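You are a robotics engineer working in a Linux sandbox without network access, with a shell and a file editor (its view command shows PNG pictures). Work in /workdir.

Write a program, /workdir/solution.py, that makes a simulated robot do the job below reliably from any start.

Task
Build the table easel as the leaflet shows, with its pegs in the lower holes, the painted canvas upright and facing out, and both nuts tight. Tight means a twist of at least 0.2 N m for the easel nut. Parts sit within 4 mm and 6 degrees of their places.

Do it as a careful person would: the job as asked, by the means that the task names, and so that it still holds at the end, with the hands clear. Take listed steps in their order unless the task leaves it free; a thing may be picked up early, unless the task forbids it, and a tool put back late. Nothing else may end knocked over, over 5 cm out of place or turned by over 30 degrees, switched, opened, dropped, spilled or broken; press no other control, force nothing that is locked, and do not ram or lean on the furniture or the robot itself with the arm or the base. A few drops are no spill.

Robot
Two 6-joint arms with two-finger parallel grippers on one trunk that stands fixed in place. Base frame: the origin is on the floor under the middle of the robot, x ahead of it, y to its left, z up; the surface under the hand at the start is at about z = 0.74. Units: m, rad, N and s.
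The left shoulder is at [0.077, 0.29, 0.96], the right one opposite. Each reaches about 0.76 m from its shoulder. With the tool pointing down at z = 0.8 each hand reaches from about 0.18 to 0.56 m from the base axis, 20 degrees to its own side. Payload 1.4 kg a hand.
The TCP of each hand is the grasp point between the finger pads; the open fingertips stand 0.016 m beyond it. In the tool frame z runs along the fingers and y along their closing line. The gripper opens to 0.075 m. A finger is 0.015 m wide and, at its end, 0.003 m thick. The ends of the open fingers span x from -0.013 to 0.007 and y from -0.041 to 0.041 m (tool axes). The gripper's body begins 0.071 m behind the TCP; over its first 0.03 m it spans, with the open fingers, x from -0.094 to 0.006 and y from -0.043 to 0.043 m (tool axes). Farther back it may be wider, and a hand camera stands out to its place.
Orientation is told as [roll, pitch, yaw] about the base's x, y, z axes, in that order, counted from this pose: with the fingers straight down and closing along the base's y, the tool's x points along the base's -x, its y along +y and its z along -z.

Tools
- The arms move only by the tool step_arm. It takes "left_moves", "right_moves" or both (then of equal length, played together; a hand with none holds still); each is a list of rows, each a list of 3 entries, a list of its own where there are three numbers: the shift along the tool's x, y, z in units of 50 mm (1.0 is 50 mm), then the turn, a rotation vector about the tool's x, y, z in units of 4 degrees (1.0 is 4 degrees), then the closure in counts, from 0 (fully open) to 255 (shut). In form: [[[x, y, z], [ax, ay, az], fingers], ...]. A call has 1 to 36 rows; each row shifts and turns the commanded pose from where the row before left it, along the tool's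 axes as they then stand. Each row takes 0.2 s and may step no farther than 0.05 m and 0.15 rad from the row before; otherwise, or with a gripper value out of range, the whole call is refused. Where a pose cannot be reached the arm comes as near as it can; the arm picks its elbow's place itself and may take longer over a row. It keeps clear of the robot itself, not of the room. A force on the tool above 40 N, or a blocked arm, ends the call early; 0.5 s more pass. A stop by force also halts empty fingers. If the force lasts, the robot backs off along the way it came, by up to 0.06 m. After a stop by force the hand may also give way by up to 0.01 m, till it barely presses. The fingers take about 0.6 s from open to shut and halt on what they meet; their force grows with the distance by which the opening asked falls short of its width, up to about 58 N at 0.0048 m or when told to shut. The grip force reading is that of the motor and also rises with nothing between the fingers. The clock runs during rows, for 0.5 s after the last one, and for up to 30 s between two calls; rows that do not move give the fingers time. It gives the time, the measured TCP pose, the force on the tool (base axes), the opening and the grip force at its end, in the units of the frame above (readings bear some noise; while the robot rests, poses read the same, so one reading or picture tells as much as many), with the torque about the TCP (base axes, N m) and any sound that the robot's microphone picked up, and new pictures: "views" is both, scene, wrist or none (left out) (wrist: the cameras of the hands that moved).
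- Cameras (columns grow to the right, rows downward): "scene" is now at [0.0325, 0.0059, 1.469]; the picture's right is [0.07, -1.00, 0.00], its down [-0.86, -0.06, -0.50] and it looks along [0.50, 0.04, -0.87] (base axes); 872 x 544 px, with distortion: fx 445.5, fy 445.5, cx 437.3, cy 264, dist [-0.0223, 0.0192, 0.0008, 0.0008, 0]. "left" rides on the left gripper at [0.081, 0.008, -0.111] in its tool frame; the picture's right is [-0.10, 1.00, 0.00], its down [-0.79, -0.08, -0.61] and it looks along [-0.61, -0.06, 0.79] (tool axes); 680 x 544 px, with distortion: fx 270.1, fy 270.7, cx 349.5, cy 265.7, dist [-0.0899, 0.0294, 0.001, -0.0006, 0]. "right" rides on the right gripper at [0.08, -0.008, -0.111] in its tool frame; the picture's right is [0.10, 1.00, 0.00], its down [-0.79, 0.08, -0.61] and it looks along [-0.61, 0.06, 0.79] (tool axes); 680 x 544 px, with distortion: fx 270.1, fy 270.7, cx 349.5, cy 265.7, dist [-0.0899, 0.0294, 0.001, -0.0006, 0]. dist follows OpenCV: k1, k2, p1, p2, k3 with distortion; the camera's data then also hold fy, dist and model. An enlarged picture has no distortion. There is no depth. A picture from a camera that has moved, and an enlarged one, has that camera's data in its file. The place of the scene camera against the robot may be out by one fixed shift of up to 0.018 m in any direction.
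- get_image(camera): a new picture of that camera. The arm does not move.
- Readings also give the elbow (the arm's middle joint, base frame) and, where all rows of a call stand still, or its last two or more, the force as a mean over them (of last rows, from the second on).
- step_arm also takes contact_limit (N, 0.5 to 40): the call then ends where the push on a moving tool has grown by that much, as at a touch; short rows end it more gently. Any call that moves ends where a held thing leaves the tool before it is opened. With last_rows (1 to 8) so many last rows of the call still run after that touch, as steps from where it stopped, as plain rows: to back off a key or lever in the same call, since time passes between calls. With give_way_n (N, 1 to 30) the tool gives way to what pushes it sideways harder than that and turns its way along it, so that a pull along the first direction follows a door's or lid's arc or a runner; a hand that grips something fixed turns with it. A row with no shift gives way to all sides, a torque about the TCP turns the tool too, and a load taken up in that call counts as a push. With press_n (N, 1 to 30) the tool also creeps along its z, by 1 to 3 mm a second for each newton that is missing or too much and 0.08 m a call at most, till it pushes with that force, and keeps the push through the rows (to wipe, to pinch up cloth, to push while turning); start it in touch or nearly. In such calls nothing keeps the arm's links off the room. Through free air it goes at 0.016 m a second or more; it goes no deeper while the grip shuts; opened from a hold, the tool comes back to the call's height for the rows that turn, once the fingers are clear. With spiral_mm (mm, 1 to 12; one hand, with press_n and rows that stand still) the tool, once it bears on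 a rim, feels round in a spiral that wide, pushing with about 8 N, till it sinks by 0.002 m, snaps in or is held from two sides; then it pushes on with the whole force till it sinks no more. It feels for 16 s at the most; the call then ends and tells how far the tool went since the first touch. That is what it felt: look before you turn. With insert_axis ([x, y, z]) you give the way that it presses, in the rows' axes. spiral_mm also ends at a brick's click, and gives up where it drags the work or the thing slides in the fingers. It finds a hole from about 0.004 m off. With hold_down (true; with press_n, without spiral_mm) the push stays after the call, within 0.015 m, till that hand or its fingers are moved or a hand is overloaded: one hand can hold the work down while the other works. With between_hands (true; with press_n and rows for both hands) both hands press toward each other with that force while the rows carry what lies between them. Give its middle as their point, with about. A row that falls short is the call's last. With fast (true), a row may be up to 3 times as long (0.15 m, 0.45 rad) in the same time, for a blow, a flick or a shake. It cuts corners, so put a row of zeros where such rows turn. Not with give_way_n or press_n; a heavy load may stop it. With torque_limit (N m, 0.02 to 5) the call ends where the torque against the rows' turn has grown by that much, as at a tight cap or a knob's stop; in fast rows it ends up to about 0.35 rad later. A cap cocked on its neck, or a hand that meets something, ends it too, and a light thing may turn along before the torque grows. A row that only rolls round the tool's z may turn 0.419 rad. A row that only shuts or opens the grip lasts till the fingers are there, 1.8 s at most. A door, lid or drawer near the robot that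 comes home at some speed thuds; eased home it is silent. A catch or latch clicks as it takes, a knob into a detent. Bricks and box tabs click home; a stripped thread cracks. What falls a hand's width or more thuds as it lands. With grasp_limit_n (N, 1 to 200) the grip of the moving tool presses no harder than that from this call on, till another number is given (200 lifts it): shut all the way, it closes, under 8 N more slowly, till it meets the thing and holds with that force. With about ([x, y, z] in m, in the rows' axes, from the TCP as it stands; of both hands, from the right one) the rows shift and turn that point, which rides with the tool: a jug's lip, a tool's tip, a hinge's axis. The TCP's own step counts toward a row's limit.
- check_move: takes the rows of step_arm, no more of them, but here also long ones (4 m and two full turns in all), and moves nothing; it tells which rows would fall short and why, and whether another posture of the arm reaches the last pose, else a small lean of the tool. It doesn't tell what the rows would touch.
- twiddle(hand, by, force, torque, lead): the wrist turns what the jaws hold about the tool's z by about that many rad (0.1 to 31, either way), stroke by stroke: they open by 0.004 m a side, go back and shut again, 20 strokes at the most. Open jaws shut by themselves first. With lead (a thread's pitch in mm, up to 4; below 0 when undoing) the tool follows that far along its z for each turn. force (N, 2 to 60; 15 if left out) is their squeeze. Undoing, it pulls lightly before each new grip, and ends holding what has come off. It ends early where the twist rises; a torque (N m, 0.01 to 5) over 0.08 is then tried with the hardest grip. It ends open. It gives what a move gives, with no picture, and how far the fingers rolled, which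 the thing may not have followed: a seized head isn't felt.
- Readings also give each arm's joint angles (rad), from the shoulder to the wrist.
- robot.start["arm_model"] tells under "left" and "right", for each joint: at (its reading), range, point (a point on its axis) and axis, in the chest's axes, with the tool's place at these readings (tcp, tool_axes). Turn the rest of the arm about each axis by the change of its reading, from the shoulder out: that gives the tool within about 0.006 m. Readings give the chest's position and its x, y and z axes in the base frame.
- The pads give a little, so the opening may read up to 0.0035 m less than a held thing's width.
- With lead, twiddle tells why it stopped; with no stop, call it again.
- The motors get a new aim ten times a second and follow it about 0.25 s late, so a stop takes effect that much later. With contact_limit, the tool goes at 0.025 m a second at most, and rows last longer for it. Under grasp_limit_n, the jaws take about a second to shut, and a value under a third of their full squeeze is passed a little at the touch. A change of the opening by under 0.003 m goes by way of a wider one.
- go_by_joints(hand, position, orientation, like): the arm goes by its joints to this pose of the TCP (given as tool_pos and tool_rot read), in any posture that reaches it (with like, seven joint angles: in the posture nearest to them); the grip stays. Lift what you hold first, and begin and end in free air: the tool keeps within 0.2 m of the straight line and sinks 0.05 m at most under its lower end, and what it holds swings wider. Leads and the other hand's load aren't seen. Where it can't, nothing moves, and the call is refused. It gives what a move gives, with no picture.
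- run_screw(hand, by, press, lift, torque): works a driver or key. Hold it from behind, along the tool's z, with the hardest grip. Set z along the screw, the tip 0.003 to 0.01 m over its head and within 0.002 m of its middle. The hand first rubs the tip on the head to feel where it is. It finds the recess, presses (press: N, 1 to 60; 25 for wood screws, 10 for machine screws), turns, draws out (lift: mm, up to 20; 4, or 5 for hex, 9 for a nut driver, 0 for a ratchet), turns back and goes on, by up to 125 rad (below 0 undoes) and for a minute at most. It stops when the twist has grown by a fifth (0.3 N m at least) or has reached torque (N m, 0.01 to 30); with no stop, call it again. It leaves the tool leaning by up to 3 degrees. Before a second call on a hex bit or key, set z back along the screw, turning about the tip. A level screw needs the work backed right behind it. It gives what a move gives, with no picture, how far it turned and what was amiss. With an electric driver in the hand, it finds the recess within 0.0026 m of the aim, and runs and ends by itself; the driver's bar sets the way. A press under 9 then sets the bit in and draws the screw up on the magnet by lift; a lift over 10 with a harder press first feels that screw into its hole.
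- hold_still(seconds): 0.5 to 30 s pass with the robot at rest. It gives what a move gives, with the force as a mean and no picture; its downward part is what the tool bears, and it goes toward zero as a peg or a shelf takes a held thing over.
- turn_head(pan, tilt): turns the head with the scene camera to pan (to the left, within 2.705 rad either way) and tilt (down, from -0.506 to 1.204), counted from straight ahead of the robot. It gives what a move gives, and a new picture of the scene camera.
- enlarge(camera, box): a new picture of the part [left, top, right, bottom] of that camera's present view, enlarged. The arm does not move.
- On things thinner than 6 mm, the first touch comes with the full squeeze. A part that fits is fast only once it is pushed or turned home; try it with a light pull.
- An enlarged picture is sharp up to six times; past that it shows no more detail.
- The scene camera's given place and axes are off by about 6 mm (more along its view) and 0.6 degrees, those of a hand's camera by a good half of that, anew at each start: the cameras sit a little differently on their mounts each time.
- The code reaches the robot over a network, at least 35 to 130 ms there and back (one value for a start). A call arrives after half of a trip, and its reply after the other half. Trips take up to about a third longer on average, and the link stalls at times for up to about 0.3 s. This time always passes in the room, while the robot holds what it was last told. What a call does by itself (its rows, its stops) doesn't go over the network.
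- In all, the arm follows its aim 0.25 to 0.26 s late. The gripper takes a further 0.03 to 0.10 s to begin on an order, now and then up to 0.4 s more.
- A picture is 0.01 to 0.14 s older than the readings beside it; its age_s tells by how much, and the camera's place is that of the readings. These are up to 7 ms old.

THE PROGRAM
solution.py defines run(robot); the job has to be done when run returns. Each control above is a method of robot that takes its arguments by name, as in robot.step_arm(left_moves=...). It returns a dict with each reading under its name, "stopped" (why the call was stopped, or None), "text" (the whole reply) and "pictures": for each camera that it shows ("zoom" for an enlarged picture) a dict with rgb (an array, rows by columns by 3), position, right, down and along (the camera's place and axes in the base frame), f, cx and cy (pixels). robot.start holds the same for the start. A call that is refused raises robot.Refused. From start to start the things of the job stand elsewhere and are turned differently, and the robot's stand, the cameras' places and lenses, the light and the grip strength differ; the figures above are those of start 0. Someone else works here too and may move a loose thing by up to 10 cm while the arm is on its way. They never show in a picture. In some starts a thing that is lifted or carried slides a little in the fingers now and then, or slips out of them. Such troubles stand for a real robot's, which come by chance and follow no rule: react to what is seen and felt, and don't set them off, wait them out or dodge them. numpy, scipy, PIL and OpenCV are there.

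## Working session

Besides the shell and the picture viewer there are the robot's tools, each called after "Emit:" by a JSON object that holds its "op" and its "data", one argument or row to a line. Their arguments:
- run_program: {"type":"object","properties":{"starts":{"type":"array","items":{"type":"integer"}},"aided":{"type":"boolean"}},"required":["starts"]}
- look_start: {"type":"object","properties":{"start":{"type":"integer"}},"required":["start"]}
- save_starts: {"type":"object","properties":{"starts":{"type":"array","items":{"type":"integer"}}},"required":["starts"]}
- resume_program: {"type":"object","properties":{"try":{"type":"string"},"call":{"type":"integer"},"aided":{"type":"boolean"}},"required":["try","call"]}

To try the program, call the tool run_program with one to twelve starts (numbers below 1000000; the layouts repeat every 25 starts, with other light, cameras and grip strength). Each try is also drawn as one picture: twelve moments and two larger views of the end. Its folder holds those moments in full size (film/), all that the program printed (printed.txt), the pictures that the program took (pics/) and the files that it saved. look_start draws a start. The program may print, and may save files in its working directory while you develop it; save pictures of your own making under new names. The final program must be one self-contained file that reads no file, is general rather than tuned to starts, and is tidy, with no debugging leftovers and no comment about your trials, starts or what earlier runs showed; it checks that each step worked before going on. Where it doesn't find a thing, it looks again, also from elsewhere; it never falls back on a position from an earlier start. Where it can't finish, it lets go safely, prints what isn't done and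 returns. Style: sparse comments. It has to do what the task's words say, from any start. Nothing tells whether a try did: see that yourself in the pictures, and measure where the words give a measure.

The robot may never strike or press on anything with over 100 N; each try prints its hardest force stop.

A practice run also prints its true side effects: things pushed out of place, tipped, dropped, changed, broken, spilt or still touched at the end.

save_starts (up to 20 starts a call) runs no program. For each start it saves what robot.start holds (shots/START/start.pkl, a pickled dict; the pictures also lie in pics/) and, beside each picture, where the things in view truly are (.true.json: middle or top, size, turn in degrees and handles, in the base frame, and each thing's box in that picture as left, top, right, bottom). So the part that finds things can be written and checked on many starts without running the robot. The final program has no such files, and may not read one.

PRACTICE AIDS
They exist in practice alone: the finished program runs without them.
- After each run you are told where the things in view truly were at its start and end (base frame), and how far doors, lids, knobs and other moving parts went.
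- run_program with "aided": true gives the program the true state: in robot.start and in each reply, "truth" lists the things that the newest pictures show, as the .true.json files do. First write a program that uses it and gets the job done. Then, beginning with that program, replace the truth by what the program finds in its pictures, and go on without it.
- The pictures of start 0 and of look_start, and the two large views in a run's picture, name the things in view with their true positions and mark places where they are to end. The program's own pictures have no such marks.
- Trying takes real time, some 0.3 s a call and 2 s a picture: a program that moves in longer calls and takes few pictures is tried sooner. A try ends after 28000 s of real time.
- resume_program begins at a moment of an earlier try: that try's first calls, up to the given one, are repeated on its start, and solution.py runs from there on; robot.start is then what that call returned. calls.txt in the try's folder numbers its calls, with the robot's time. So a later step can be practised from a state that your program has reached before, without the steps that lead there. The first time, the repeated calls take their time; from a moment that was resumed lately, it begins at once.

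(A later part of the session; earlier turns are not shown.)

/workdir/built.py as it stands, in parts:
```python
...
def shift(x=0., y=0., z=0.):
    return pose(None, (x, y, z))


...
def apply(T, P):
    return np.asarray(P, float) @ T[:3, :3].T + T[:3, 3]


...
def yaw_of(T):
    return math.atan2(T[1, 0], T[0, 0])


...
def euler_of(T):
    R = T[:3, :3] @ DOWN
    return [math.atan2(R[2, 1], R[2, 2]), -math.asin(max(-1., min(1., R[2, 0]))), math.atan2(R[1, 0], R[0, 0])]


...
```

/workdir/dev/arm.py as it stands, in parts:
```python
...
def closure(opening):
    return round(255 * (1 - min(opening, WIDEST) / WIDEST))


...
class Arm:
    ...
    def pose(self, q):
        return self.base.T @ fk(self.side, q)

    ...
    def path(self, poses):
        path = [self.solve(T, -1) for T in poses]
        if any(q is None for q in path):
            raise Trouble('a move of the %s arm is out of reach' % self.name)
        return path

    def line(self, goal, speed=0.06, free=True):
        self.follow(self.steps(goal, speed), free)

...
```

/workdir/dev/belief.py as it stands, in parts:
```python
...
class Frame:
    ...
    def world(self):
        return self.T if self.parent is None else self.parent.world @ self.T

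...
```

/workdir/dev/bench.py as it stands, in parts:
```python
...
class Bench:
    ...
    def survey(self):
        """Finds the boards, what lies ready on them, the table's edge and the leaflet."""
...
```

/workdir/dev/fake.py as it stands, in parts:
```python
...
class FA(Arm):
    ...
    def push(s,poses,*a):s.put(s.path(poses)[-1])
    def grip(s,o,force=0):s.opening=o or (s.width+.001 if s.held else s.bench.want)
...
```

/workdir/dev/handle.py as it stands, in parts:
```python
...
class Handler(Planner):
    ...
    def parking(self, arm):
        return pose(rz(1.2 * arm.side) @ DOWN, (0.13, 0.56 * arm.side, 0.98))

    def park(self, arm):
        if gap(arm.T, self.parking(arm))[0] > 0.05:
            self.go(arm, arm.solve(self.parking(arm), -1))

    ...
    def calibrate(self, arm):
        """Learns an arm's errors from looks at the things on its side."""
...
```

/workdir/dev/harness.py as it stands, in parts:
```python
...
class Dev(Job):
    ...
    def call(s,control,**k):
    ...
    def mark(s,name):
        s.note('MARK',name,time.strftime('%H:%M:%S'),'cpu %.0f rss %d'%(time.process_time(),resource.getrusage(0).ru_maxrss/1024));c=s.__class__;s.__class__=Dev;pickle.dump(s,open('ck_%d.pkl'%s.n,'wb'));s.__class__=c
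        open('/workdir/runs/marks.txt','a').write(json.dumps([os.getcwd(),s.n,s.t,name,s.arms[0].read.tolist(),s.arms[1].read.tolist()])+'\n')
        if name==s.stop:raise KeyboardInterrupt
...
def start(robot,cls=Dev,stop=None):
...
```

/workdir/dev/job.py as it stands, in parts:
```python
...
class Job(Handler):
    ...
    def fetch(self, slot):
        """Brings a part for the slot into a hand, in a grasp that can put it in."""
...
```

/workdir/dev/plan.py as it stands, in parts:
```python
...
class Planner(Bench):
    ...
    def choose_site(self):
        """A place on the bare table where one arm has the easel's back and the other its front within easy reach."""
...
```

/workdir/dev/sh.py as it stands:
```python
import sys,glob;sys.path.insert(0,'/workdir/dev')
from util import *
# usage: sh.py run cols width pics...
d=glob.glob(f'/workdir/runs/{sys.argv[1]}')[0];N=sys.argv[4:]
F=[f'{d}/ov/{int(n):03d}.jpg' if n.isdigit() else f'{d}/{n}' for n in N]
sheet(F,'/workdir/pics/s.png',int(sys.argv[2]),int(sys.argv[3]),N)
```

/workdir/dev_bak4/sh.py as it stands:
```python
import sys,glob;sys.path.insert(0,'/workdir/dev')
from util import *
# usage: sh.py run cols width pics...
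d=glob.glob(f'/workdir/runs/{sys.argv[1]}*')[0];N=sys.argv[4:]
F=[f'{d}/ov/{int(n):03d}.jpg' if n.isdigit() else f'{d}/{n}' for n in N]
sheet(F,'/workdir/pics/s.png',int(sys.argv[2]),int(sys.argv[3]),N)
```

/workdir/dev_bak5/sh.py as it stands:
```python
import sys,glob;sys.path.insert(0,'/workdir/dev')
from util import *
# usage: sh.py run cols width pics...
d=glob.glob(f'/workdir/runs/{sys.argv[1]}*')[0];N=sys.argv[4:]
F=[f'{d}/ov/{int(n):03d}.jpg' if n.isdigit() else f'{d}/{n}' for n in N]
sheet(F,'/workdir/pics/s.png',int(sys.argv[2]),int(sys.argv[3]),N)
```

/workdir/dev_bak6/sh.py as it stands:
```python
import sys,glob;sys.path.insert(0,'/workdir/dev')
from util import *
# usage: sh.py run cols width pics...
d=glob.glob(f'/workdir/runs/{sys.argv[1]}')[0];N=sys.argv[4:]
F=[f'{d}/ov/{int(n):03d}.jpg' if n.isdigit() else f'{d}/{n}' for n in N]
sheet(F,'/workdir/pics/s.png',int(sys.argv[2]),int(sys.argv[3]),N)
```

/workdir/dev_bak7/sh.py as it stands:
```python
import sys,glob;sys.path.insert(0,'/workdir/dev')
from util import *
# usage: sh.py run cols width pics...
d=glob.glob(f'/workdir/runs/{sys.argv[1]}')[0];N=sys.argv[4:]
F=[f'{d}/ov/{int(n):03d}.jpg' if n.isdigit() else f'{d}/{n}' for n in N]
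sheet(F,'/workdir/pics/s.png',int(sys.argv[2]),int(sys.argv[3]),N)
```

Emit:
{"op": "run_program", "data": {
  "starts": [13,14,15,17,19,21,23,11]
}}

```text
start 13: the program ran to its end; ended at 107 s after 51 calls; force stops 0; side effects: easel canvas is still touched; picture: runs/038_start13/film.png
truly, at the start (base frame, m): easel cross rail middle [0.599, 0.186, 0.749], turned -16.0 degrees; easel foot middle [0.429, 0.0, 0.77], turned 9.0 degrees; easel upright middle [0.337, 0.418, 0.76], turned 3.0 degrees; ledge peg middle [0.374, -0.182, 0.752], turned -91.0 degrees; easel foot middle [0.338, 0.177, 0.766], turned -170.0 degrees; easel upright middle [0.387, 0.42, 0.76], turned 3.0 degrees; ledge peg middle [0.373, -0.237, 0.752], turned -91.0 degrees; easel ledge middle [0.646, 0.498, 0.75], turned 86.0 degrees; painted canvas middle [0.605, -0.156, 0.81], turned -91.0 degrees; easel head rail middle [0.498, 0.503, 0.757], turned -163.0 degrees; easel nut middle [0.345, 0.026, 0.747], turned -36.0 degrees; easel nut middle [0.523, -0.242, 0.753], turned 172.0 degrees; upright board middle [0.462, 0.424, 0.747], turned -87.0 degrees; canvas board middle [0.487, -0.154, 0.758], turned -91.0 degrees
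truly, at the end (base frame, m): easel cross rail middle [0.599, 0.186, 0.749], turned -16.0 degrees; easel foot middle [0.38, 0.008, 0.771], turned -17.0 degrees; easel upright middle [0.337, 0.418, 0.76], turned 3.0 degrees; ledge peg middle [0.322, -0.18, 0.753], turned -86.0 degrees; easel foot middle [0.338, 0.177, 0.766], turned -170.0 degrees; easel upright middle [0.387, 0.42, 0.76], turned 3.0 degrees; ledge peg middle [0.326, -0.235, 0.753], turned -86.0 degrees; easel ledge middle [0.646, 0.498, 0.75], turned 86.0 degrees; painted canvas middle [0.547, -0.141, 0.822], turned -86.0 degrees; easel head rail middle [0.498, 0.503, 0.757], turned -163.0 degrees; easel nut middle [0.345, 0.026, 0.747], turned -36.0 degrees; easel nut middle [0.476, -0.228, 0.755], turned 177.0 degrees; canvas board middle [0.433, -0.143, 0.76], turned -86.0 degrees; green rag middle [0.423, -0.593, 0.758], its own corners [[0.356, -0.654, 0.743], [0.392, -0.582, 0.741], [0.453, -0.465, 0.741], [0.414, -0.64, 0.744]], 27% lying open; table easel leaflet middle [0.868, 0.13, 0.873], turned -83.0 degrees
end 51 107 s sim, 156 s real

start 14: the program ran to its end; ended at 110 s after 53 calls; force stops 0; side effects: easel canvas is still touched; picture: runs/038_start14/film.png
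truly, at the start (base frame, m): easel cross rail middle [0.341, 0.101, 0.749], turned 103.0 degrees; easel foot middle [0.487, 0.183, 0.766], turned -88.0 degrees; easel upright middle [0.37, 0.367, 0.76], turned -1.0 degrees; ledge peg middle [0.35, -0.22, 0.752], turned -93.0 degrees; easel foot middle [0.551, 0.03, 0.766], turned 42.0 degrees; easel upright middle [0.42, 0.366, 0.76], turned -1.0 degrees; ledge peg middle [0.348, -0.275, 0.752], turned -93.0 degrees; easel ledge middle [0.561, 0.277, 0.756], turned -164.0 degrees; painted canvas middle [0.582, -0.202, 0.81], turned -93.0 degrees; easel head rail middle [0.674, 0.432, 0.752], turned -25.0 degrees; easel nut middle [0.66, -0.047, 0.747], turned 20.0 degrees; easel nut middle [0.661, -0.179, 0.747], turned 121.0 degrees; canvas board middle [0.465, -0.196, 0.758], turned -93.0 degrees; upright board middle [0.495, 0.365, 0.747], turned -91.0 degrees
truly, at the end (base frame, m): easel cross rail middle [0.341, 0.101, 0.749], turned 103.0 degrees; easel foot middle [0.487, 0.183, 0.766], turned -88.0 degrees; easel upright middle [0.37, 0.367, 0.76], turned -1.0 degrees; ledge peg middle [0.333, -0.22, 0.753], turned -93.0 degrees; easel foot middle [0.551, 0.03, 0.766], turned 42.0 degrees; easel upright middle [0.42, 0.366, 0.76], turned -1.0 degrees; ledge peg middle [0.33, -0.275, 0.753], turned -93.0 degrees; easel ledge middle [0.561, 0.277, 0.756], turned -164.0 degrees; painted canvas middle [0.553, -0.196, 0.873], turned -93.0 degrees; easel head rail middle [0.674, 0.432, 0.752], turned -25.0 degrees; easel nut middle [0.66, -0.047, 0.747], turned 20.0 degrees; easel nut middle [0.661, -0.179, 0.747], turned 121.0 degrees; canvas board middle [0.448, -0.197, 0.758], turned -93.0 degrees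; table easel leaflet middle [0.869, 0.085, 0.873], turned -78.0 degrees
end 53 110 s sim, 154 s real

start 15: the program ran to its end; ended at 106 s after 51 calls; force stops 0; side effects: easel canvas is still touched; picture: runs/038_start15/film.png
truly, at the start (base frame, m): easel cross rail middle [0.491, 0.084, 0.749], turned 153.0 degrees; easel foot middle [0.444, -0.11, 0.772], turned -91.0 degrees; easel upright middle [0.341, 0.376, 0.76], turned -2.0 degrees; ledge peg middle [0.376, -0.234, 0.752], turned -91.0 degrees; easel foot middle [0.462, -0.397, 0.769], turned -158.0 degrees; easel upright middle [0.391, 0.374, 0.76], turned -2.0 degrees; ledge peg middle [0.375, -0.289, 0.752], turned -91.0 degrees; easel ledge middle [0.539, 0.367, 0.765], turned 115.0 degrees; painted canvas middle [0.608, -0.209, 0.81], turned -91.0 degrees; easel head rail middle [0.549, 0.227, 0.75], turned 3.0 degrees; easel nut middle [0.301, -0.339, 0.747], turned 44.0 degrees; easel nut middle [0.36, 0.059, 0.747], turned 22.0 degrees; canvas board middle [0.49, -0.207, 0.758], turned -91.0 degrees; upright board middle [0.466, 0.371, 0.747], turned -92.0 degrees
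truly, at the end (base frame, m): easel cross rail middle [0.491, 0.084, 0.749], turned 153.0 degrees; easel foot middle [0.387, -0.111, 0.781], turned -91.0 degrees; easel upright middle [0.341, 0.376, 0.76], turned -2.0 degrees; ledge peg middle [0.321, -0.234, 0.756], turned -92.0 degrees; easel foot middle [0.396, -0.428, 0.756], turned 30.0 degrees; easel upright middle [0.391, 0.374, 0.76], turned -2.0 degrees; ledge peg middle [0.32, -0.289, 0.756], turned -92.0 degrees; easel ledge middle [0.539, 0.367, 0.765], turned 115.0 degrees; painted canvas middle [0.543, -0.21, 0.835], turned -91.0 degrees; easel head rail middle [0.549, 0.227, 0.75], turned 3.0 degrees; easel nut middle [0.301, -0.339, 0.747], turned 44.0 degrees; easel nut middle [0.36, 0.059, 0.747], turned 22.0 degrees; canvas board middle [0.434, -0.207, 0.771], turned -91.0 degrees; table easel leaflet middle [0.84, 0.11, 0.873], turned -104.0 degrees
end 51 106 s sim, 151 s real

start 17: the program ran to its end; ended at 175 s after 103 calls; force stops 0; side effects: none; picture: runs/038_start17/film.png
truly, at the start (base frame, m): easel cross rail middle [0.499, 0.189, 0.749], turned 46.0 degrees; easel foot middle [0.665, 0.132, 0.766], turned -7.0 degrees; easel upright middle [0.455, 0.425, 0.76], turned 0.0 degrees; ledge peg middle [0.489, -0.175, 0.752], turned -88.0 degrees; easel foot middle [0.524, -0.017, 0.772], turned -144.0 degrees; easel upright middle [0.505, 0.425, 0.76], turned 0.0 degrees; ledge peg middle [0.491, -0.23, 0.752], turned -88.0 degrees; easel ledge middle [0.583, 0.387, 0.764], turned -74.0 degrees; painted canvas middle [0.719, -0.138, 0.81], turned -88.0 degrees; easel head rail middle [0.736, 0.415, 0.756], turned -25.0 degrees; easel nut middle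 [0.402, -0.155, 0.747], turned -67.0 degrees; easel nut middle [0.523, -0.3, 0.747], turned -79.0 degrees; canvas board middle [0.601, -0.142, 0.758], turned -88.0 degrees; upright board middle [0.58, 0.425, 0.747], turned -90.0 degrees
truly, at the end (base frame, m): easel cross rail middle [0.499, 0.189, 0.749], turned 46.0 degrees; easel foot middle [0.665, 0.132, 0.766], turned -7.0 degrees; easel upright middle [0.455, 0.425, 0.76], turned 0.0 degrees; ledge peg middle [0.507, -0.183, 0.753], turned -85.0 degrees; easel foot middle [0.533, -0.021, 0.771], turned -141.0 degrees; easel upright middle [0.505, 0.425, 0.76], turned 0.0 degrees; ledge peg middle [0.51, -0.239, 0.753], turned -85.0 degrees; easel ledge middle [0.583, 0.387, 0.764], turned -74.0 degrees; painted canvas middle [0.736, -0.135, 0.81], turned -85.0 degrees; easel head rail middle [0.736, 0.415, 0.756], turned -25.0 degrees; easel nut middle [0.402, -0.155, 0.747], turned -67.0 degrees; easel nut middle [0.523, -0.3, 0.747], turned -79.0 degrees; green rag middle [0.523, -0.593, 0.758], its own corners [[0.456, -0.654, 0.743], [0.492, -0.582, 0.741], [0.553, -0.465, 0.741], [0.514, -0.64, 0.744]], 27% lying open
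end 103 174 s sim, 218 s real

start 19: the program ran to its end; ended at 101 s after 50 calls; force stops 0; side effects: easel canvas is still touched; picture: runs/038_start19/film.png
truly, at the start (base frame, m): easel cross rail middle [0.566, 0.09, 0.749], turned 5.0 degrees; easel foot middle [0.431, -0.101, 0.769], turned -13.0 degrees; easel upright middle [0.311, 0.269, 0.76], turned 2.0 degrees; ledge peg middle [0.317, -0.325, 0.752], turned -90.0 degrees; easel foot middle [0.308, -0.077, 0.766], turned -25.0 degrees; easel upright middle [0.361, 0.27, 0.76], turned 2.0 degrees; ledge peg middle [0.317, -0.38, 0.752], turned -90.0 degrees; easel ledge middle [0.439, 0.272, 0.764], turned -88.0 degrees; painted canvas middle [0.548, -0.295, 0.81], turned -90.0 degrees; easel head rail middle [0.632, 0.273, 0.754], turned 149.0 degrees; easel nut middle [0.608, -0.085, 0.747], turned -177.0 degrees; easel nut middle [0.368, -0.236, 0.753], turned 138.0 degrees; canvas board middle [0.43, -0.295, 0.758], turned -90.0 degrees; upright board middle [0.436, 0.272, 0.747], turned -88.0 degrees
truly, at the end (base frame, m): easel cross rail middle [0.566, 0.09, 0.749], turned 5.0 degrees; easel foot middle [0.43, -0.101, 0.769], turned -14.0 degrees; easel upright middle [0.311, 0.269, 0.76], turned 2.0 degrees; ledge peg middle [0.316, -0.324, 0.752], turned -90.0 degrees; easel foot middle [0.308, -0.077, 0.766], turned -25.0 degrees; easel upright middle [0.361, 0.27, 0.76], turned 2.0 degrees; ledge peg middle [0.316, -0.379, 0.752], turned -90.0 degrees; easel ledge middle [0.439, 0.272, 0.764], turned -88.0 degrees; painted canvas middle [0.505, -0.301, 0.858], turned -90.0 degrees; easel head rail middle [0.632, 0.273, 0.754], turned 149.0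 degrees; easel nut middle [0.608, -0.085, 0.747], turned -177.0 degrees; easel nut middle [0.367, -0.236, 0.753], turned 138.0 degrees; canvas board middle [0.429, -0.295, 0.758], turned -90.0 degrees; table easel leaflet middle [0.799, -0.035, 0.873], turned -92.0 degrees
end 50 101 s sim, 133 s real

start 21: the program ran to its end; ended at 110 s after 61 calls; force stops 0; side effects: easel canvas is still touched; picture: runs/038_start21/film.png
truly, at the start (base frame, m): easel cross rail middle [0.627, -0.021, 0.749], turned -27.0 degrees; easel foot middle [0.431, -0.173, 0.772], turned 160.0 degrees; easel upright middle [0.35, 0.275, 0.76], turned -7.0 degrees; ledge peg middle [0.373, -0.322, 0.752], turned -89.0 degrees; easel foot middle [0.369, -0.006, 0.766], turned 82.0 degrees; easel upright middle [0.399, 0.269, 0.76], turned -7.0 degrees; ledge peg middle [0.373, -0.377, 0.752], turned -89.0 degrees; easel ledge middle [0.478, 0.185, 0.763], turned 74.0 degrees; painted canvas middle [0.603, -0.29, 0.81], turned -89.0 degrees; easel head rail middle [0.551, 0.352, 0.753], turned -15.0 degrees; easel nut middle [0.407, -0.419, 0.75], turned 67.0 degrees; easel nut middle [0.385, -0.473, 0.747], turned -56.0 degrees; canvas board middle [0.485, -0.292, 0.758], turned -89.0 degrees; upright board middle [0.474, 0.26, 0.747], turned -97.0 degrees
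truly, at the end (base frame, m): easel cross rail middle [0.627, -0.021, 0.749], turned -27.0 degrees; easel foot middle [0.42, -0.173, 0.772], turned 158.0 degrees; easel upright middle [0.35, 0.275, 0.76], turned -7.0 degrees; ledge peg middle [0.362, -0.323, 0.752], turned -90.0 degrees; easel foot middle [0.369, -0.006, 0.766], turned 82.0 degrees; easel upright middle [0.399, 0.269, 0.76], turned -7.0 degrees; ledge peg middle [0.363, -0.378, 0.752], turned -90.0 degrees; easel ledge middle [0.478, 0.185, 0.763], turned 74.0 degrees; painted canvas middle [0.552, -0.295, 0.857], turned -90.0 degrees; easel head rail middle [0.551, 0.352, 0.753], turned -15.0 degrees; easel nut middle [0.406, -0.42, 0.75], turned 68.0 degrees; easel nut middle [0.385, -0.473, 0.747], turned -56.0 degrees; canvas board middle [0.475, -0.292, 0.758], turned -90.0 degrees; table easel leaflet middle [0.843, -0.032, 0.873], turned -90.0 degrees
end 61 109 s sim, 142 s real

start 23: the program ran to its end; ended at 108 s after 52 calls; force stops 0; side effects: easel canvas is still touched; picture: runs/038_start23/film.png
truly, at the start (base frame, m): easel cross rail middle [0.539, 0.044, 0.749], turned 167.0 degrees; easel foot middle [0.475, -0.224, 0.772], turned -43.0 degrees; easel upright middle [0.332, 0.353, 0.76], turned -1.0 degrees; ledge peg middle [0.367, -0.224, 0.752], turned -90.0 degrees; easel foot middle [0.56, -0.414, 0.766], turned 103.0 degrees; easel upright middle [0.382, 0.352, 0.76], turned -1.0 degrees; ledge peg middle [0.367, -0.279, 0.752], turned -90.0 degrees; easel ledge middle [0.45, 0.272, 0.762], turned -95.0 degrees; painted canvas middle [0.598, -0.195, 0.81], turned -90.0 degrees; easel head rail middle [0.614, 0.336, 0.756],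 turned -35.0 degrees; easel nut middle [0.365, 0.122, 0.747], turned -51.0 degrees; easel nut middle [0.514, -0.027, 0.747], turned -146.0 degrees; green rag middle [0.423, -0.643, 0.758], its own corners [[0.356, -0.704, 0.743], [0.392, -0.632, 0.741], [0.453, -0.515, 0.741], [0.414, -0.69, 0.744]], 27% lying open; upright board middle [0.457, 0.351, 0.747], turned -91.0 degrees; canvas board middle [0.48, -0.195, 0.758], turned -90.0 degrees
truly, at the end (base frame, m): easel cross rail middle [0.539, 0.044, 0.749], turned 167.0 degrees; easel foot middle [0.416, -0.228, 0.783], turned -42.0 degrees; easel upright middle [0.332, 0.353, 0.76], turned -1.0 degrees; ledge peg middle [0.31, -0.231, 0.755], turned -89.0 degrees; easel foot middle [0.56, -0.414, 0.766], turned 103.0 degrees; easel upright middle [0.382, 0.352, 0.76], turned -1.0 degrees; ledge peg middle [0.311, -0.286, 0.755], turned -89.0 degrees; easel ledge middle [0.45, 0.272, 0.762], turned -95.0 degrees; painted canvas middle [0.532, -0.197, 0.832], turned -89.0 degrees; easel head rail middle [0.614, 0.336, 0.756], turned -35.0 degrees; easel nut middle [0.365, 0.122, 0.747], turned -51.0 degrees; easel nut middle [0.514, -0.027, 0.747], turned -146.0 degrees; canvas board middle [0.422, -0.199, 0.769], turned -89.0 degrees
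end 52 108 s sim, 145 s real

start 11: the program ran to its end; ended at 98 s after 48 calls; force stops 0; side effects: easel canvas is still touched; picture: runs/038_start11/film.png
truly, at the start (base frame, m): easel cross rail middle [0.551, 0.124, 0.749], turned 165.0 degrees; easel foot middle [0.507, -0.013, 0.769], turned 56.0 degrees; easel upright middle [0.448, 0.344, 0.76], turned 5.0 degrees; ledge peg middle [0.467, -0.225, 0.752], turned -90.0 degrees; easel foot middle [0.543, -0.369, 0.766], turned -87.0 degrees; easel upright middle [0.498, 0.349, 0.76], turned 5.0 degrees; ledge peg middle [0.467, -0.28, 0.752], turned -90.0 degrees; easel ledge middle [0.576, 0.355, 0.764], turned -85.0 degrees; painted canvas middle [0.698, -0.195, 0.81], turned -90.0 degrees; easel head rail middle [0.735, 0.326, 0.756], turned -178.0 degrees; easel nut middle [0.632, 0.037, 0.747], turned -71.0 degrees; green rag middle [0.523, -0.643, 0.758], its own corners [[0.456, -0.705, 0.743], [0.492, -0.633, 0.741], [0.552, -0.515, 0.741], [0.513, -0.69, 0.744]], 27% lying open; upright board middle [0.573, 0.355, 0.747], turned -85.0 degrees
truly, at the end (base frame, m): easel cross rail middle [0.551, 0.124, 0.749], turned 165.0 degrees; easel foot middle [0.509, -0.012, 0.769], turned 58.0 degrees; easel upright middle [0.448, 0.344, 0.76], turned 5.0 degrees; ledge peg middle [0.476, -0.224, 0.753], turned -90.0 degrees; easel foot middle [0.543, -0.369, 0.766], turned -87.0 degrees; easel upright middle [0.498, 0.349, 0.76], turned 5.0 degrees; ledge peg middle [0.476, -0.279, 0.753], turned -90.0 degrees; easel ledge middle [0.576, 0.355, 0.764], turned -85.0 degrees; painted canvas middle [0.702, -0.193, 0.811], turned -90.0 degrees; easel head rail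 middle [0.735, 0.326, 0.756], turned -178.0 degrees; easel nut middle [0.632, 0.037, 0.747], turned -71.0 degrees; canvas board middle [0.587, -0.194, 0.758], turned -90.0 degrees; table easel leaflet middle [0.969, 0.104, 0.873], turned -83.0 degrees
end 48 98 s sim, 136 s real
```

```bash
cd /workdir; for s in 13 14 15 17 19 21 23 11; do echo == $s; grep "fetch\|take\|width\|leant\|feel\|TROUBLE\|STOPPED\|HOLDS" runs/038_start$s/log.txt | cut -c1-150; done; ls runs/038_start23/film runs/038_start23/ov; grep canvas runs/038_start23/all.txt | tail -12 | cut -c1-120
```

```text
== 13
32 73s fetch canvas left 3.283 31 [-0.0921  0.0001  0.1169] [ 0.766   0.2614 -0.5872]
40 94s take canvas [-0.5 0.1 -1.0|0.0 -0.0 -0.1]
43 97s width 0.0238 0.014
44 101s leant 24 14 0 0.0174 [7.4 2.8 1.2|-0.8 0.8 -0.5]
47 104s width 0.0136 0.014
48 104s feel 0.5 [8.3 0.7 -7.3|0.8 2.0 -2.0]
48 104s HOLDS left 0.0136
51 107s feel 0.5 [1.7 0.2 -2.3|-0.0 -1.7 -0.0]
== 14
32 74s fetch canvas right 2.18 27 [-0.0066 -0.0007  0.1193] [ 0.5     0.2387 -0.8325]
44 98s take canvas [1.1 0.6 0.7|0.1 -0.0 -0.0]
46 101s width 0.0189 0.014
47 104s leant 16 10 0 0.0146 [5.1 -2.8 5.4|0.1 -0.0 -0.4]
50 108s width 0.0134 0.014
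51 108s feel 0.5 [-1.9 -1.2 1.2|1.2 -1.0 -0.1]
51 108s HOLDS right 0.0134
53 110s feel 0.5 [0.3 0.0 0.2|0.1 0.2 -0.1]
== 15
33 74s fetch canvas right 2.322 23 [-0.0066 -0.001   0.1192] [ 0.5     0.3522 -0.7912]
41 94s take canvas [-0.9 0.1 -0.5|-0.0 -0.2 -0.2]
43 96s width 0.0252 0.014
44 99s leant 24 14 0 0.0168 [5.4 -0.1 5.2|-0.1 0.2 -0.4]
47 103s width 0.0136 0.014
48 103s feel 0.5 [2.5 -0.2 5.4|2.0 -0.6 0.2]
48 103s HOLDS right 0.0136
51 106s feel 0.5 [-0.0 -0.1 0.0|-0.4 0.1 -0.1]
== 17
32 74s fetch meeting right 8.938 inf [ 0.3972 -0.0672  0.8097]
40 91s take canvas [0.8 1.0 -0.4|-0.2 0.2 -0.1]
43 94s width 0.0338 0.014
44 96s STOPPED step_arm stopped in row 4 (right hand): the held thing left the tool; the commanded pose is now the measured one
44 96s TROUBLE the right arm was stopped: stopped in row 4 (right hand): the held thing left the tool; the commanded pose is now the measured one
47 98s STOPPED step_arm stopped in row 2 (right hand): the held thing left the tool; the commanded pose is now the measured one
62 117s fetch meeting right 9.255 inf [ 0.3388 -0.0349  0.7958]
75 144s take canvas [0.5 -0.5 -0.1|0.1 0.1 -0.4]
78 147s width 0.0338 0.014
79 149s STOPPED step_arm stopped in row 6 (right hand): the held thing left the tool; the commanded pose is now the measured one
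79 149s TROUBLE the right arm was stopped: stopped in row 6 (right hand): the held thing left the tool; the commanded pose is now the measured one
82 151s STOPPED step_arm stopped in row 2 (right hand): the held thing left the tool; the commanded pose is now the measured one
96 169s TROUBLE no grasp was found for the canvas
== 19
33 74s fetch canvas right 1.213 30 [-0.0066 -0.0003  0.1194] [ 0.5     0.1205 -0.8576]
40 91s take canvas [0.6 0.2 0.5|-0.1 0.1 -0.3]
43 94s width 0.0148 0.014
44 95s leant 8 4 0 0.0139 [2.7 6.6 2.7|-1.3 0.3 0.7]
47 100s width 0.0135 0.014
48 100s feel 0.5 [-0.3 -0.2 -1.1|0.9 -0.7 0.0]
48 100s HOLDS right 0.0135
50 101s feel 0.5 [-0.0 -0.0 -0.0|0.0 -0.0 0.0]
== 21
33 71s fetch canvas right 1.513 34 [-0.0056 -0.001   0.1204] [ 0.342   0.259  -0.9033]
50 98s take canvas [0.5 -3.1 2.8|0.4 -0.1 -0.2]
53 100s width 0.0189 0.014
54 103s leant 16 9 0 0.0142 [1.9 1.8 6.1|-0.1 0.0 -0.1]
57 107s width 0.0134 0.014
58 107s feel 0.5 [0.3 -0.6 -0.1|1.4 -0.7 0.1]
58 107s HOLDS right 0.0134
61 109s feel 0.5 [0.1 -0.0 -0.2|0.1 0.1 -0.0]
== 23
33 74s fetch canvas right 2.681 24 [-0.0216 -0.001   0.1192] [ 0.5     0.3522 -0.7912]
41 94s take canvas [-0.3 0.4 -1.0|-0.2 0.0 0.0]
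44 98s width 0.0224 0.014
45 102s leant 24 14 0 0.0163 [6.0 0.1 4.6|-0.2 0.3 -0.0]
48 106s width 0.0134 0.014
49 106s feel 0.5 [2.4 -1.0 4.1|2.0 -3.4 -0.4]
49 106s HOLDS right 0.0134
52 108s feel 0.5 [0.5 0.0 2.7|-0.3 1.4 -0.0]
== 11
32 72s fetch meeting right 8.282 inf [ 0.3896 -0.2177  0.8629]
41 91s take canvas [-0.5 -1.5 -0.4|0.3 0.1 0.1]
43 93s width 0.032 0.014
44 94s STOPPED step_arm stopped in row 3 (right hand): the held thing left the tool; the commanded pose is now the measured one
44 94s TROUBLE the right arm was stopped: stopped in row 3 (right hand): the held thing left the tool; the commanded pose is now the measured one
runs/038_start23/film:
00_0s.png
01_4s.png
02_25s.png
03_32s.png
04_42s.png
05_55s.png
06_63s.png
07_85s.png
08_91s.png
09_96s.png
10_107s.png
11_108s.png

runs/038_start23/ov:
001.jpg
002.jpg
003.jpg
004.jpg
005.jpg
006.jpg
007.jpg
008.jpg
009.jpg
010.jpg
011.jpg
24 51s   pic 5 canvas OK n42 q1.00 c5.2 [-1.6 -2.1 -0.4|0.1 -1.1 0.5]
27 56s   pic 6 canvas board OK n131 q0.90 c1.4 [2.0 -1.3 2.1|0.2 0.0 0.0]
27 56s   pic 6 canvas OK n113 q1.00 c1.2 [0.8 0.1 0.8|0.3 0.0 -0.0]
30 64s   pic 7 canvas board OK n107 q0.97 c0.8 [-0.0 -0.2 1.3|0.2 -0.3 0.0]
30 64s   pic 7 canvas OK n57 q0.81 c2.2 [1.2 1.5 0.7|0.1 -0.1 -0.1]
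33 74s fetch canvas right 2.681 24 [-0.0216 -0.001   0.1192] [ 0.5     0.3522 -0.7912]
37 90s   pic 8 canvas board OK n98 q0.92 c1.1 [-1.9 -0.5 -0.4|0.1 0.2 0.2]
37 90s   pic 8 canvas OK n101 q0.99 c1.6 [1.8 -0.1 -0.8|-0.0 -0.4 -0.2]
38 90s   pic 9 canvas OK n172 q0.91 c0.7 [0.3 0.1 -0.0|-0.0 -0.0 0.0]
41 94s take canvas [-0.3 0.4 -1.0|-0.2 0.0 0.0]
49 106s   pic 10 canvas OK n123 q0.91 c3.4 [7.1 -5.5 -3.6|-2.0 -3.4 -0.6]
52 108s   pic 11 canvas OK n120 q0.98 c15.3 [-1.8 1.2 -3.5|0.5 1.4 0.2]
```

```bash
cd /workdir; python dev/sh.py 038_start23 3 620 8 9 10 film/09_96s.png film/10_107s.png 11; sed -n '/^--- 4[1-9] /,/right_grasp/p' runs/038_start23/replies.txt | grep -i "^---\|right_tool_pos\|right_tool_rot\|right_wrist_force\|right_gripper_w\|right_grasp" | paste - - - - - - | cut -c1-260
```

```text
--- 41 step_arm	right_tool_pos: [0.5978, -0.1693, 0.8703]	right_tool_rot: [0.519, -0.511, -1.805]	right_wrist_force: [-1.2, 0.4, 0.9]	right_gripper_width: 0.04	right_grasp_force: 0.1
--- 42 step_arm	right_tool_pos: [0.5922, -0.1693, 0.8695]	right_tool_rot: [0.494, -0.529, -1.784]	right_wrist_force: [-5.3, -1.2, -0.8]	right_gripper_width: 0.023	right_grasp_force: 5.7
--- 43 step_arm	right_tool_pos: [0.5914, -0.1701, 0.8697]	right_tool_rot: [0.489, -0.531, -1.782]	right_wrist_force: [-0.8, -0.5, 1.8]	right_gripper_width: 0.0224	right_grasp_force: 9.3
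--- 44 step_arm	right_tool_pos: [0.5913, -0.1701, 0.8697]	right_tool_rot: [0.489, -0.531, -1.782]	right_wrist_force: [-1.0, 0.8, 2.3]	right_gripper_width: 0.0224	right_grasp_force: 9.2
--- 45 step_arm	right_tool_pos: [0.5658, -0.1708, 0.8818]	right_tool_rot: [0.283, -0.55, -1.676]	right_wrist_force: [3.6, 0.7, -0.9]	right_gripper_width: 0.0163	right_grasp_force: 5.2
--- 46 step_arm	right_tool_pos: [0.552, -0.1732, 0.8996]	right_tool_rot: [0.229, -0.567, -1.639]	right_wrist_force: [-3.3, -2.3, -3.0]	right_gripper_width: 0.0134	right_grasp_force: 56.0
--- 47 step_arm	right_tool_pos: [0.5516, -0.1736, 0.8995]	right_tool_rot: [0.223, -0.567, -1.637]	right_wrist_force: [0.8, -0.2, -1.9]	right_gripper_width: 0.0134	right_grasp_force: 55.9
--- 48 step_arm	right_tool_pos: [0.5516, -0.1736, 0.8995]	right_tool_rot: [0.223, -0.567, -1.637]	right_wrist_force: [0.6, 0.1, -1.2]	right_gripper_width: 0.0134	right_grasp_force: 56.5
```

View /workdir/pics/s.png

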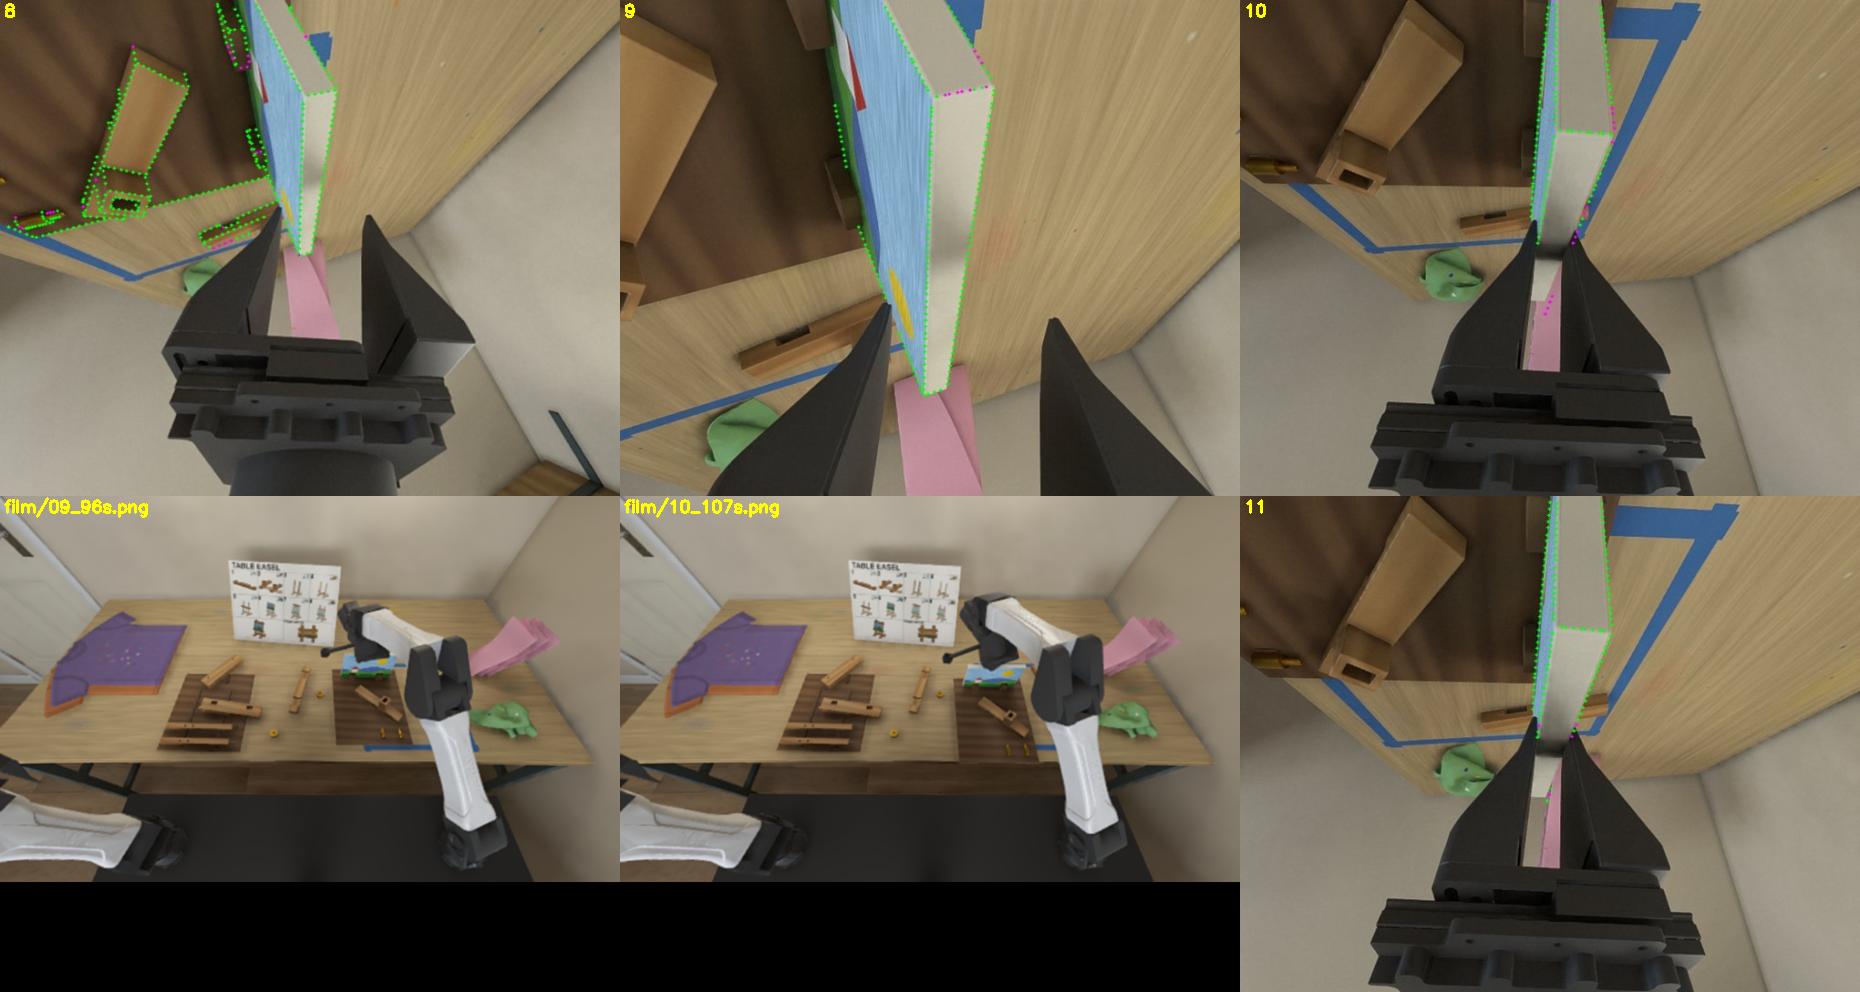

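```bash
cd /workdir; cat > dev/exp.py <<'E'
from harness import *
class Base(Dev):
    def tell(s,tag,arm):
        r=s.call('get_image',camera='scene');tr=r.get('truth') or []
        tr=tr if isinstance(tr,list) else tr.get('things',tr)
        o=[]
        for t in tr:
            if 'canvas' in str(t.get('name',t.get('what',''))):o.append({k:v for k,v in t.items() if k in('middle','turn','turn_deg','tilt','tilt_deg','tilted')})
        print(tag,'w %.1f'%(arm.opening*1e3),'hand',np.round((inv(s.W0)@arm.T)[:3,3]*1e3-s.H0,1),'skew %.1f'%math.degrees(math.asin((inv(s.W0)@arm.T)[1,2])),o or str(tr)[:300])
    def surround(s,arm,part,grasp,goal,above):
        super().surround(arm,part,grasp,goal,above)
        s.x=arm,part,grasp;s.mark('around');print('around at',s.n);s.go_on()
    def go_on(s):
        arm,part,grasp=s.x
        s.W0=pose(rz(yaw_of(part.world)),part.world[:3,3]);s.H0=(inv(s.W0)@arm.T)[:3,3]*1e3
        try:s.experiment(arm,part,grasp)
        except Trouble as t:print('TROUBLE',t);s.tell('after',arm)
        raise KeyboardInterrupt
    def build(s):
        if hasattr(s,'x'):s.go_on()
        for arm in s.arms:
            P = s.parking(arm)
            s.call('go_by_joints', hand=arm.name, position=P[:3, 3].tolist(), orientation=euler_of(P))
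            arm.command = ik(arm.side, P)
        s.survey()
        for arm in s.arms[::-1][:1]:
            s.calibrate(arm); s.park(arm)
        s.site = s.choose_site()
        s.fetch(s.slots[8])
E
cat > solution.py <<'E'
import sys;sys.path.insert(0,'/workdir/dev')
from exp import *
class T(Base):
    def experiment(s,arm,part,grasp):
        F=5
        T0=arm.T;s.tell('start',arm)
        arm.grip(0,F);s.tell('pinch',arm)
        arm.fingers=closure(arm.opening-0.0035)
        foot=apply(inv(T0),s.W0[:3,3]);f=0.22*F*s.W0[:3,1]+EZ
        z0=0
        for z in (0,8,16,22,26,30,34):
            arm.push([shift(z=h/1000)@T0 for h in np.linspace(z0,z,4)],f,foot);z0=z;s.tell('z%d'%z,arm)
        arm.grip(0,200);s.tell('firm',arm)
        arm.line(shift(-0.01,0,0.02)@arm.T);s.tell('up',arm)
def run(robot): start(robot,T)
E
```

```text
(no output)
```

Emit:
{"op": "run_program", "data": {
  "starts": [17,23],
  "aided": true
}}

```text
start 17: the program ran to its end; ended at 71 s after 37 calls; force stops 0; side effects: easel canvas is still touched; picture: runs/039_start17/film.png
truly, at the start (base frame, m): easel cross rail middle [0.499, 0.189, 0.749], turned 46.0 degrees; easel foot middle [0.665, 0.132, 0.766], turned -7.0 degrees; easel upright middle [0.455, 0.425, 0.76], turned 0.0 degrees; ledge peg middle [0.489, -0.175, 0.752], turned -88.0 degrees; easel foot middle [0.524, -0.017, 0.772], turned -144.0 degrees; easel upright middle [0.505, 0.425, 0.76], turned 0.0 degrees; ledge peg middle [0.491, -0.23, 0.752], turned -88.0 degrees; easel ledge middle [0.583, 0.387, 0.764], turned -74.0 degrees; painted canvas middle [0.719, -0.138, 0.81], turned -88.0 degrees; easel head rail middle [0.736, 0.415, 0.756], turned -25.0 degrees; easel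 nut middle [0.402, -0.155, 0.747], turned -67.0 degrees; easel nut middle [0.523, -0.3, 0.747], turned -79.0 degrees; canvas board middle [0.601, -0.142, 0.758], turned -88.0 degrees; upright board middle [0.58, 0.425, 0.747], turned -90.0 degrees
truly, at the end (base frame, m): easel cross rail middle [0.499, 0.189, 0.749], turned 46.0 degrees; easel foot middle [0.665, 0.132, 0.766], turned -7.0 degrees; easel upright middle [0.455, 0.425, 0.76], turned 0.0 degrees; ledge peg middle [0.492, -0.176, 0.752], turned -88.0 degrees; easel foot middle [0.525, -0.017, 0.772], turned -144.0 degrees; easel upright middle [0.505, 0.425, 0.76], turned 0.0 degrees; ledge peg middle [0.493, -0.231, 0.752], turned -88.0 degrees; easel ledge middle [0.583, 0.387, 0.764], turned -74.0 degrees; painted canvas middle [0.724, -0.138, 0.811], turned -88.0 degrees; easel head rail middle [0.736, 0.415, 0.756], turned -25.0 degrees; easel nut middle [0.402, -0.155, 0.747], turned -67.0 degrees; easel nut middle [0.523, -0.3, 0.747], turned -79.0 degrees; canvas board middle [0.604, -0.142, 0.758], turned -88.0 degrees; table easel leaflet middle [0.947, 0.115, 0.873], turned -96.0 degrees
around at 29
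start w 47.2 hand [0. 0. 0.] skew 43.1 [{'tilt': 0}, {'tilt': 0}]
pinch w 33.8 hand [ 0.1 -0.2 -0. ] skew 43.2 [{'tilt': 2}, {'tilt': 0}]
z0 w 33.5 hand [0.1 0.3 1.2] skew 43.3 [{'tilt': 2}, {'tilt': 0}]
TROUBLE the right arm was stopped: stopped in row 4 (right hand): the held thing left the tool; the commanded pose is now the measured one
after w 31.3 hand [-0.2  1.4  8.6] skew 43.6 [{'tilt': 3}, {'tilt': 0}]
end 37 71 s sim, 80 s real

start 23: the program ran to its end; ended at 86 s after 54 calls; force stops 0; side effects: none; picture: runs/039_start23/film.png
truly, at the start (base frame, m): easel cross rail middle [0.539, 0.044, 0.749], turned 167.0 degrees; easel foot middle [0.475, -0.224, 0.772], turned -43.0 degrees; easel upright middle [0.332, 0.353, 0.76], turned -1.0 degrees; ledge peg middle [0.367, -0.224, 0.752], turned -90.0 degrees; easel foot middle [0.56, -0.414, 0.766], turned 103.0 degrees; easel upright middle [0.382, 0.352, 0.76], turned -1.0 degrees; ledge peg middle [0.367, -0.279, 0.752], turned -90.0 degrees; easel ledge middle [0.45, 0.272, 0.762], turned -95.0 degrees; painted canvas middle [0.598, -0.195, 0.81], turned -90.0 degrees; easel head rail middle [0.614, 0.336, 0.756], turned -35.0 degrees; easel nut middle [0.365, 0.122, 0.747], turned -51.0 degrees; easel nut middle [0.514, -0.027, 0.747], turned -146.0 degrees; green rag middle [0.423, -0.643, 0.758], its own corners [[0.356, -0.704, 0.743], [0.392, -0.632, 0.741], [0.453, -0.515, 0.741], [0.414, -0.69, 0.744]], 27% lying open; upright board middle [0.457, 0.351, 0.747], turned -91.0 degrees; canvas board middle [0.48, -0.195, 0.758], turned -90.0 degrees
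truly, at the end (base frame, m): easel cross rail middle [0.539, 0.044, 0.749], turned 167.0 degrees; easel foot middle [0.48, -0.224, 0.772], turned -44.0 degrees; easel upright middle [0.332, 0.353, 0.76], turned -1.0 degrees; ledge peg middle [0.373, -0.223, 0.752], turned -90.0 degrees; easel foot middle [0.56, -0.414, 0.766], turned 103.0 degrees; easel upright middle [0.382, 0.352, 0.76], turned -1.0 degrees; ledge peg middle [0.372, -0.278, 0.752], turned -91.0 degrees; easel ledge middle [0.45, 0.272, 0.762], turned -95.0 degrees; painted canvas middle [0.69, -0.199, 0.787], turned -94.0 degrees; easel head rail middle [0.614, 0.336, 0.756], turned -35.0 degrees; easel nut middle [0.365, 0.122, 0.747], turned -51.0 degrees; easel nut middle [0.514, -0.027, 0.747], turned -146.0 degrees; canvas board middle [0.487, -0.195, 0.758], turned -90.0 degrees; table easel leaflet middle [0.869, 0.112, 0.873], turned -96.0 degrees; upright board middle [0.457, 0.351, 0.747], turned -91.0 degrees
around at 35
start w 40.0 hand [0. 0. 0.] skew 20.6 [{'tilt': 0}, {'tilt': 0}]
pinch w 23.4 hand [ 2.  -5.1 -2.2] skew 19.6 [{'tilt': 2}, {'tilt': 0}]
z0 w 23.0 hand [ 1.6 -5.2 -1.3] skew 19.6 [{'tilt': 3}, {'tilt': 0}]
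z8 w 22.7 hand [ 1.2 -4.4  6. ] skew 19.7 [{'tilt': 3}, {'tilt': 0}]
z16 w 22.7 hand [ 0.8 -3.4 13.8] skew 19.9 [{'tilt': 3}, {'tilt': 0}]
z22 w 22.7 hand [ 0.6 -3.  19.1] skew 20.0 [{'tilt': 4}, {'tilt': 0}]
z26 w 22.7 hand [ 0.4 -2.5 21.4] skew 20.2 [{'tilt': 4}, {'tilt': 0}]
z30 w 22.4 hand [-0.  -1.6 29.7] skew 20.4 [{'tilt': 5}, {'tilt': 0}]
TROUBLE the right arm was stopped: stopped in row 4 (right hand): the held thing left the tool; the commanded pose is now the measured one
after w 17.9 hand [-1.6  4.  35.2] skew 21.6 [{'tilt': 30}, {'tilt': 0}]
end 54 86 s sim, 106 s real
```

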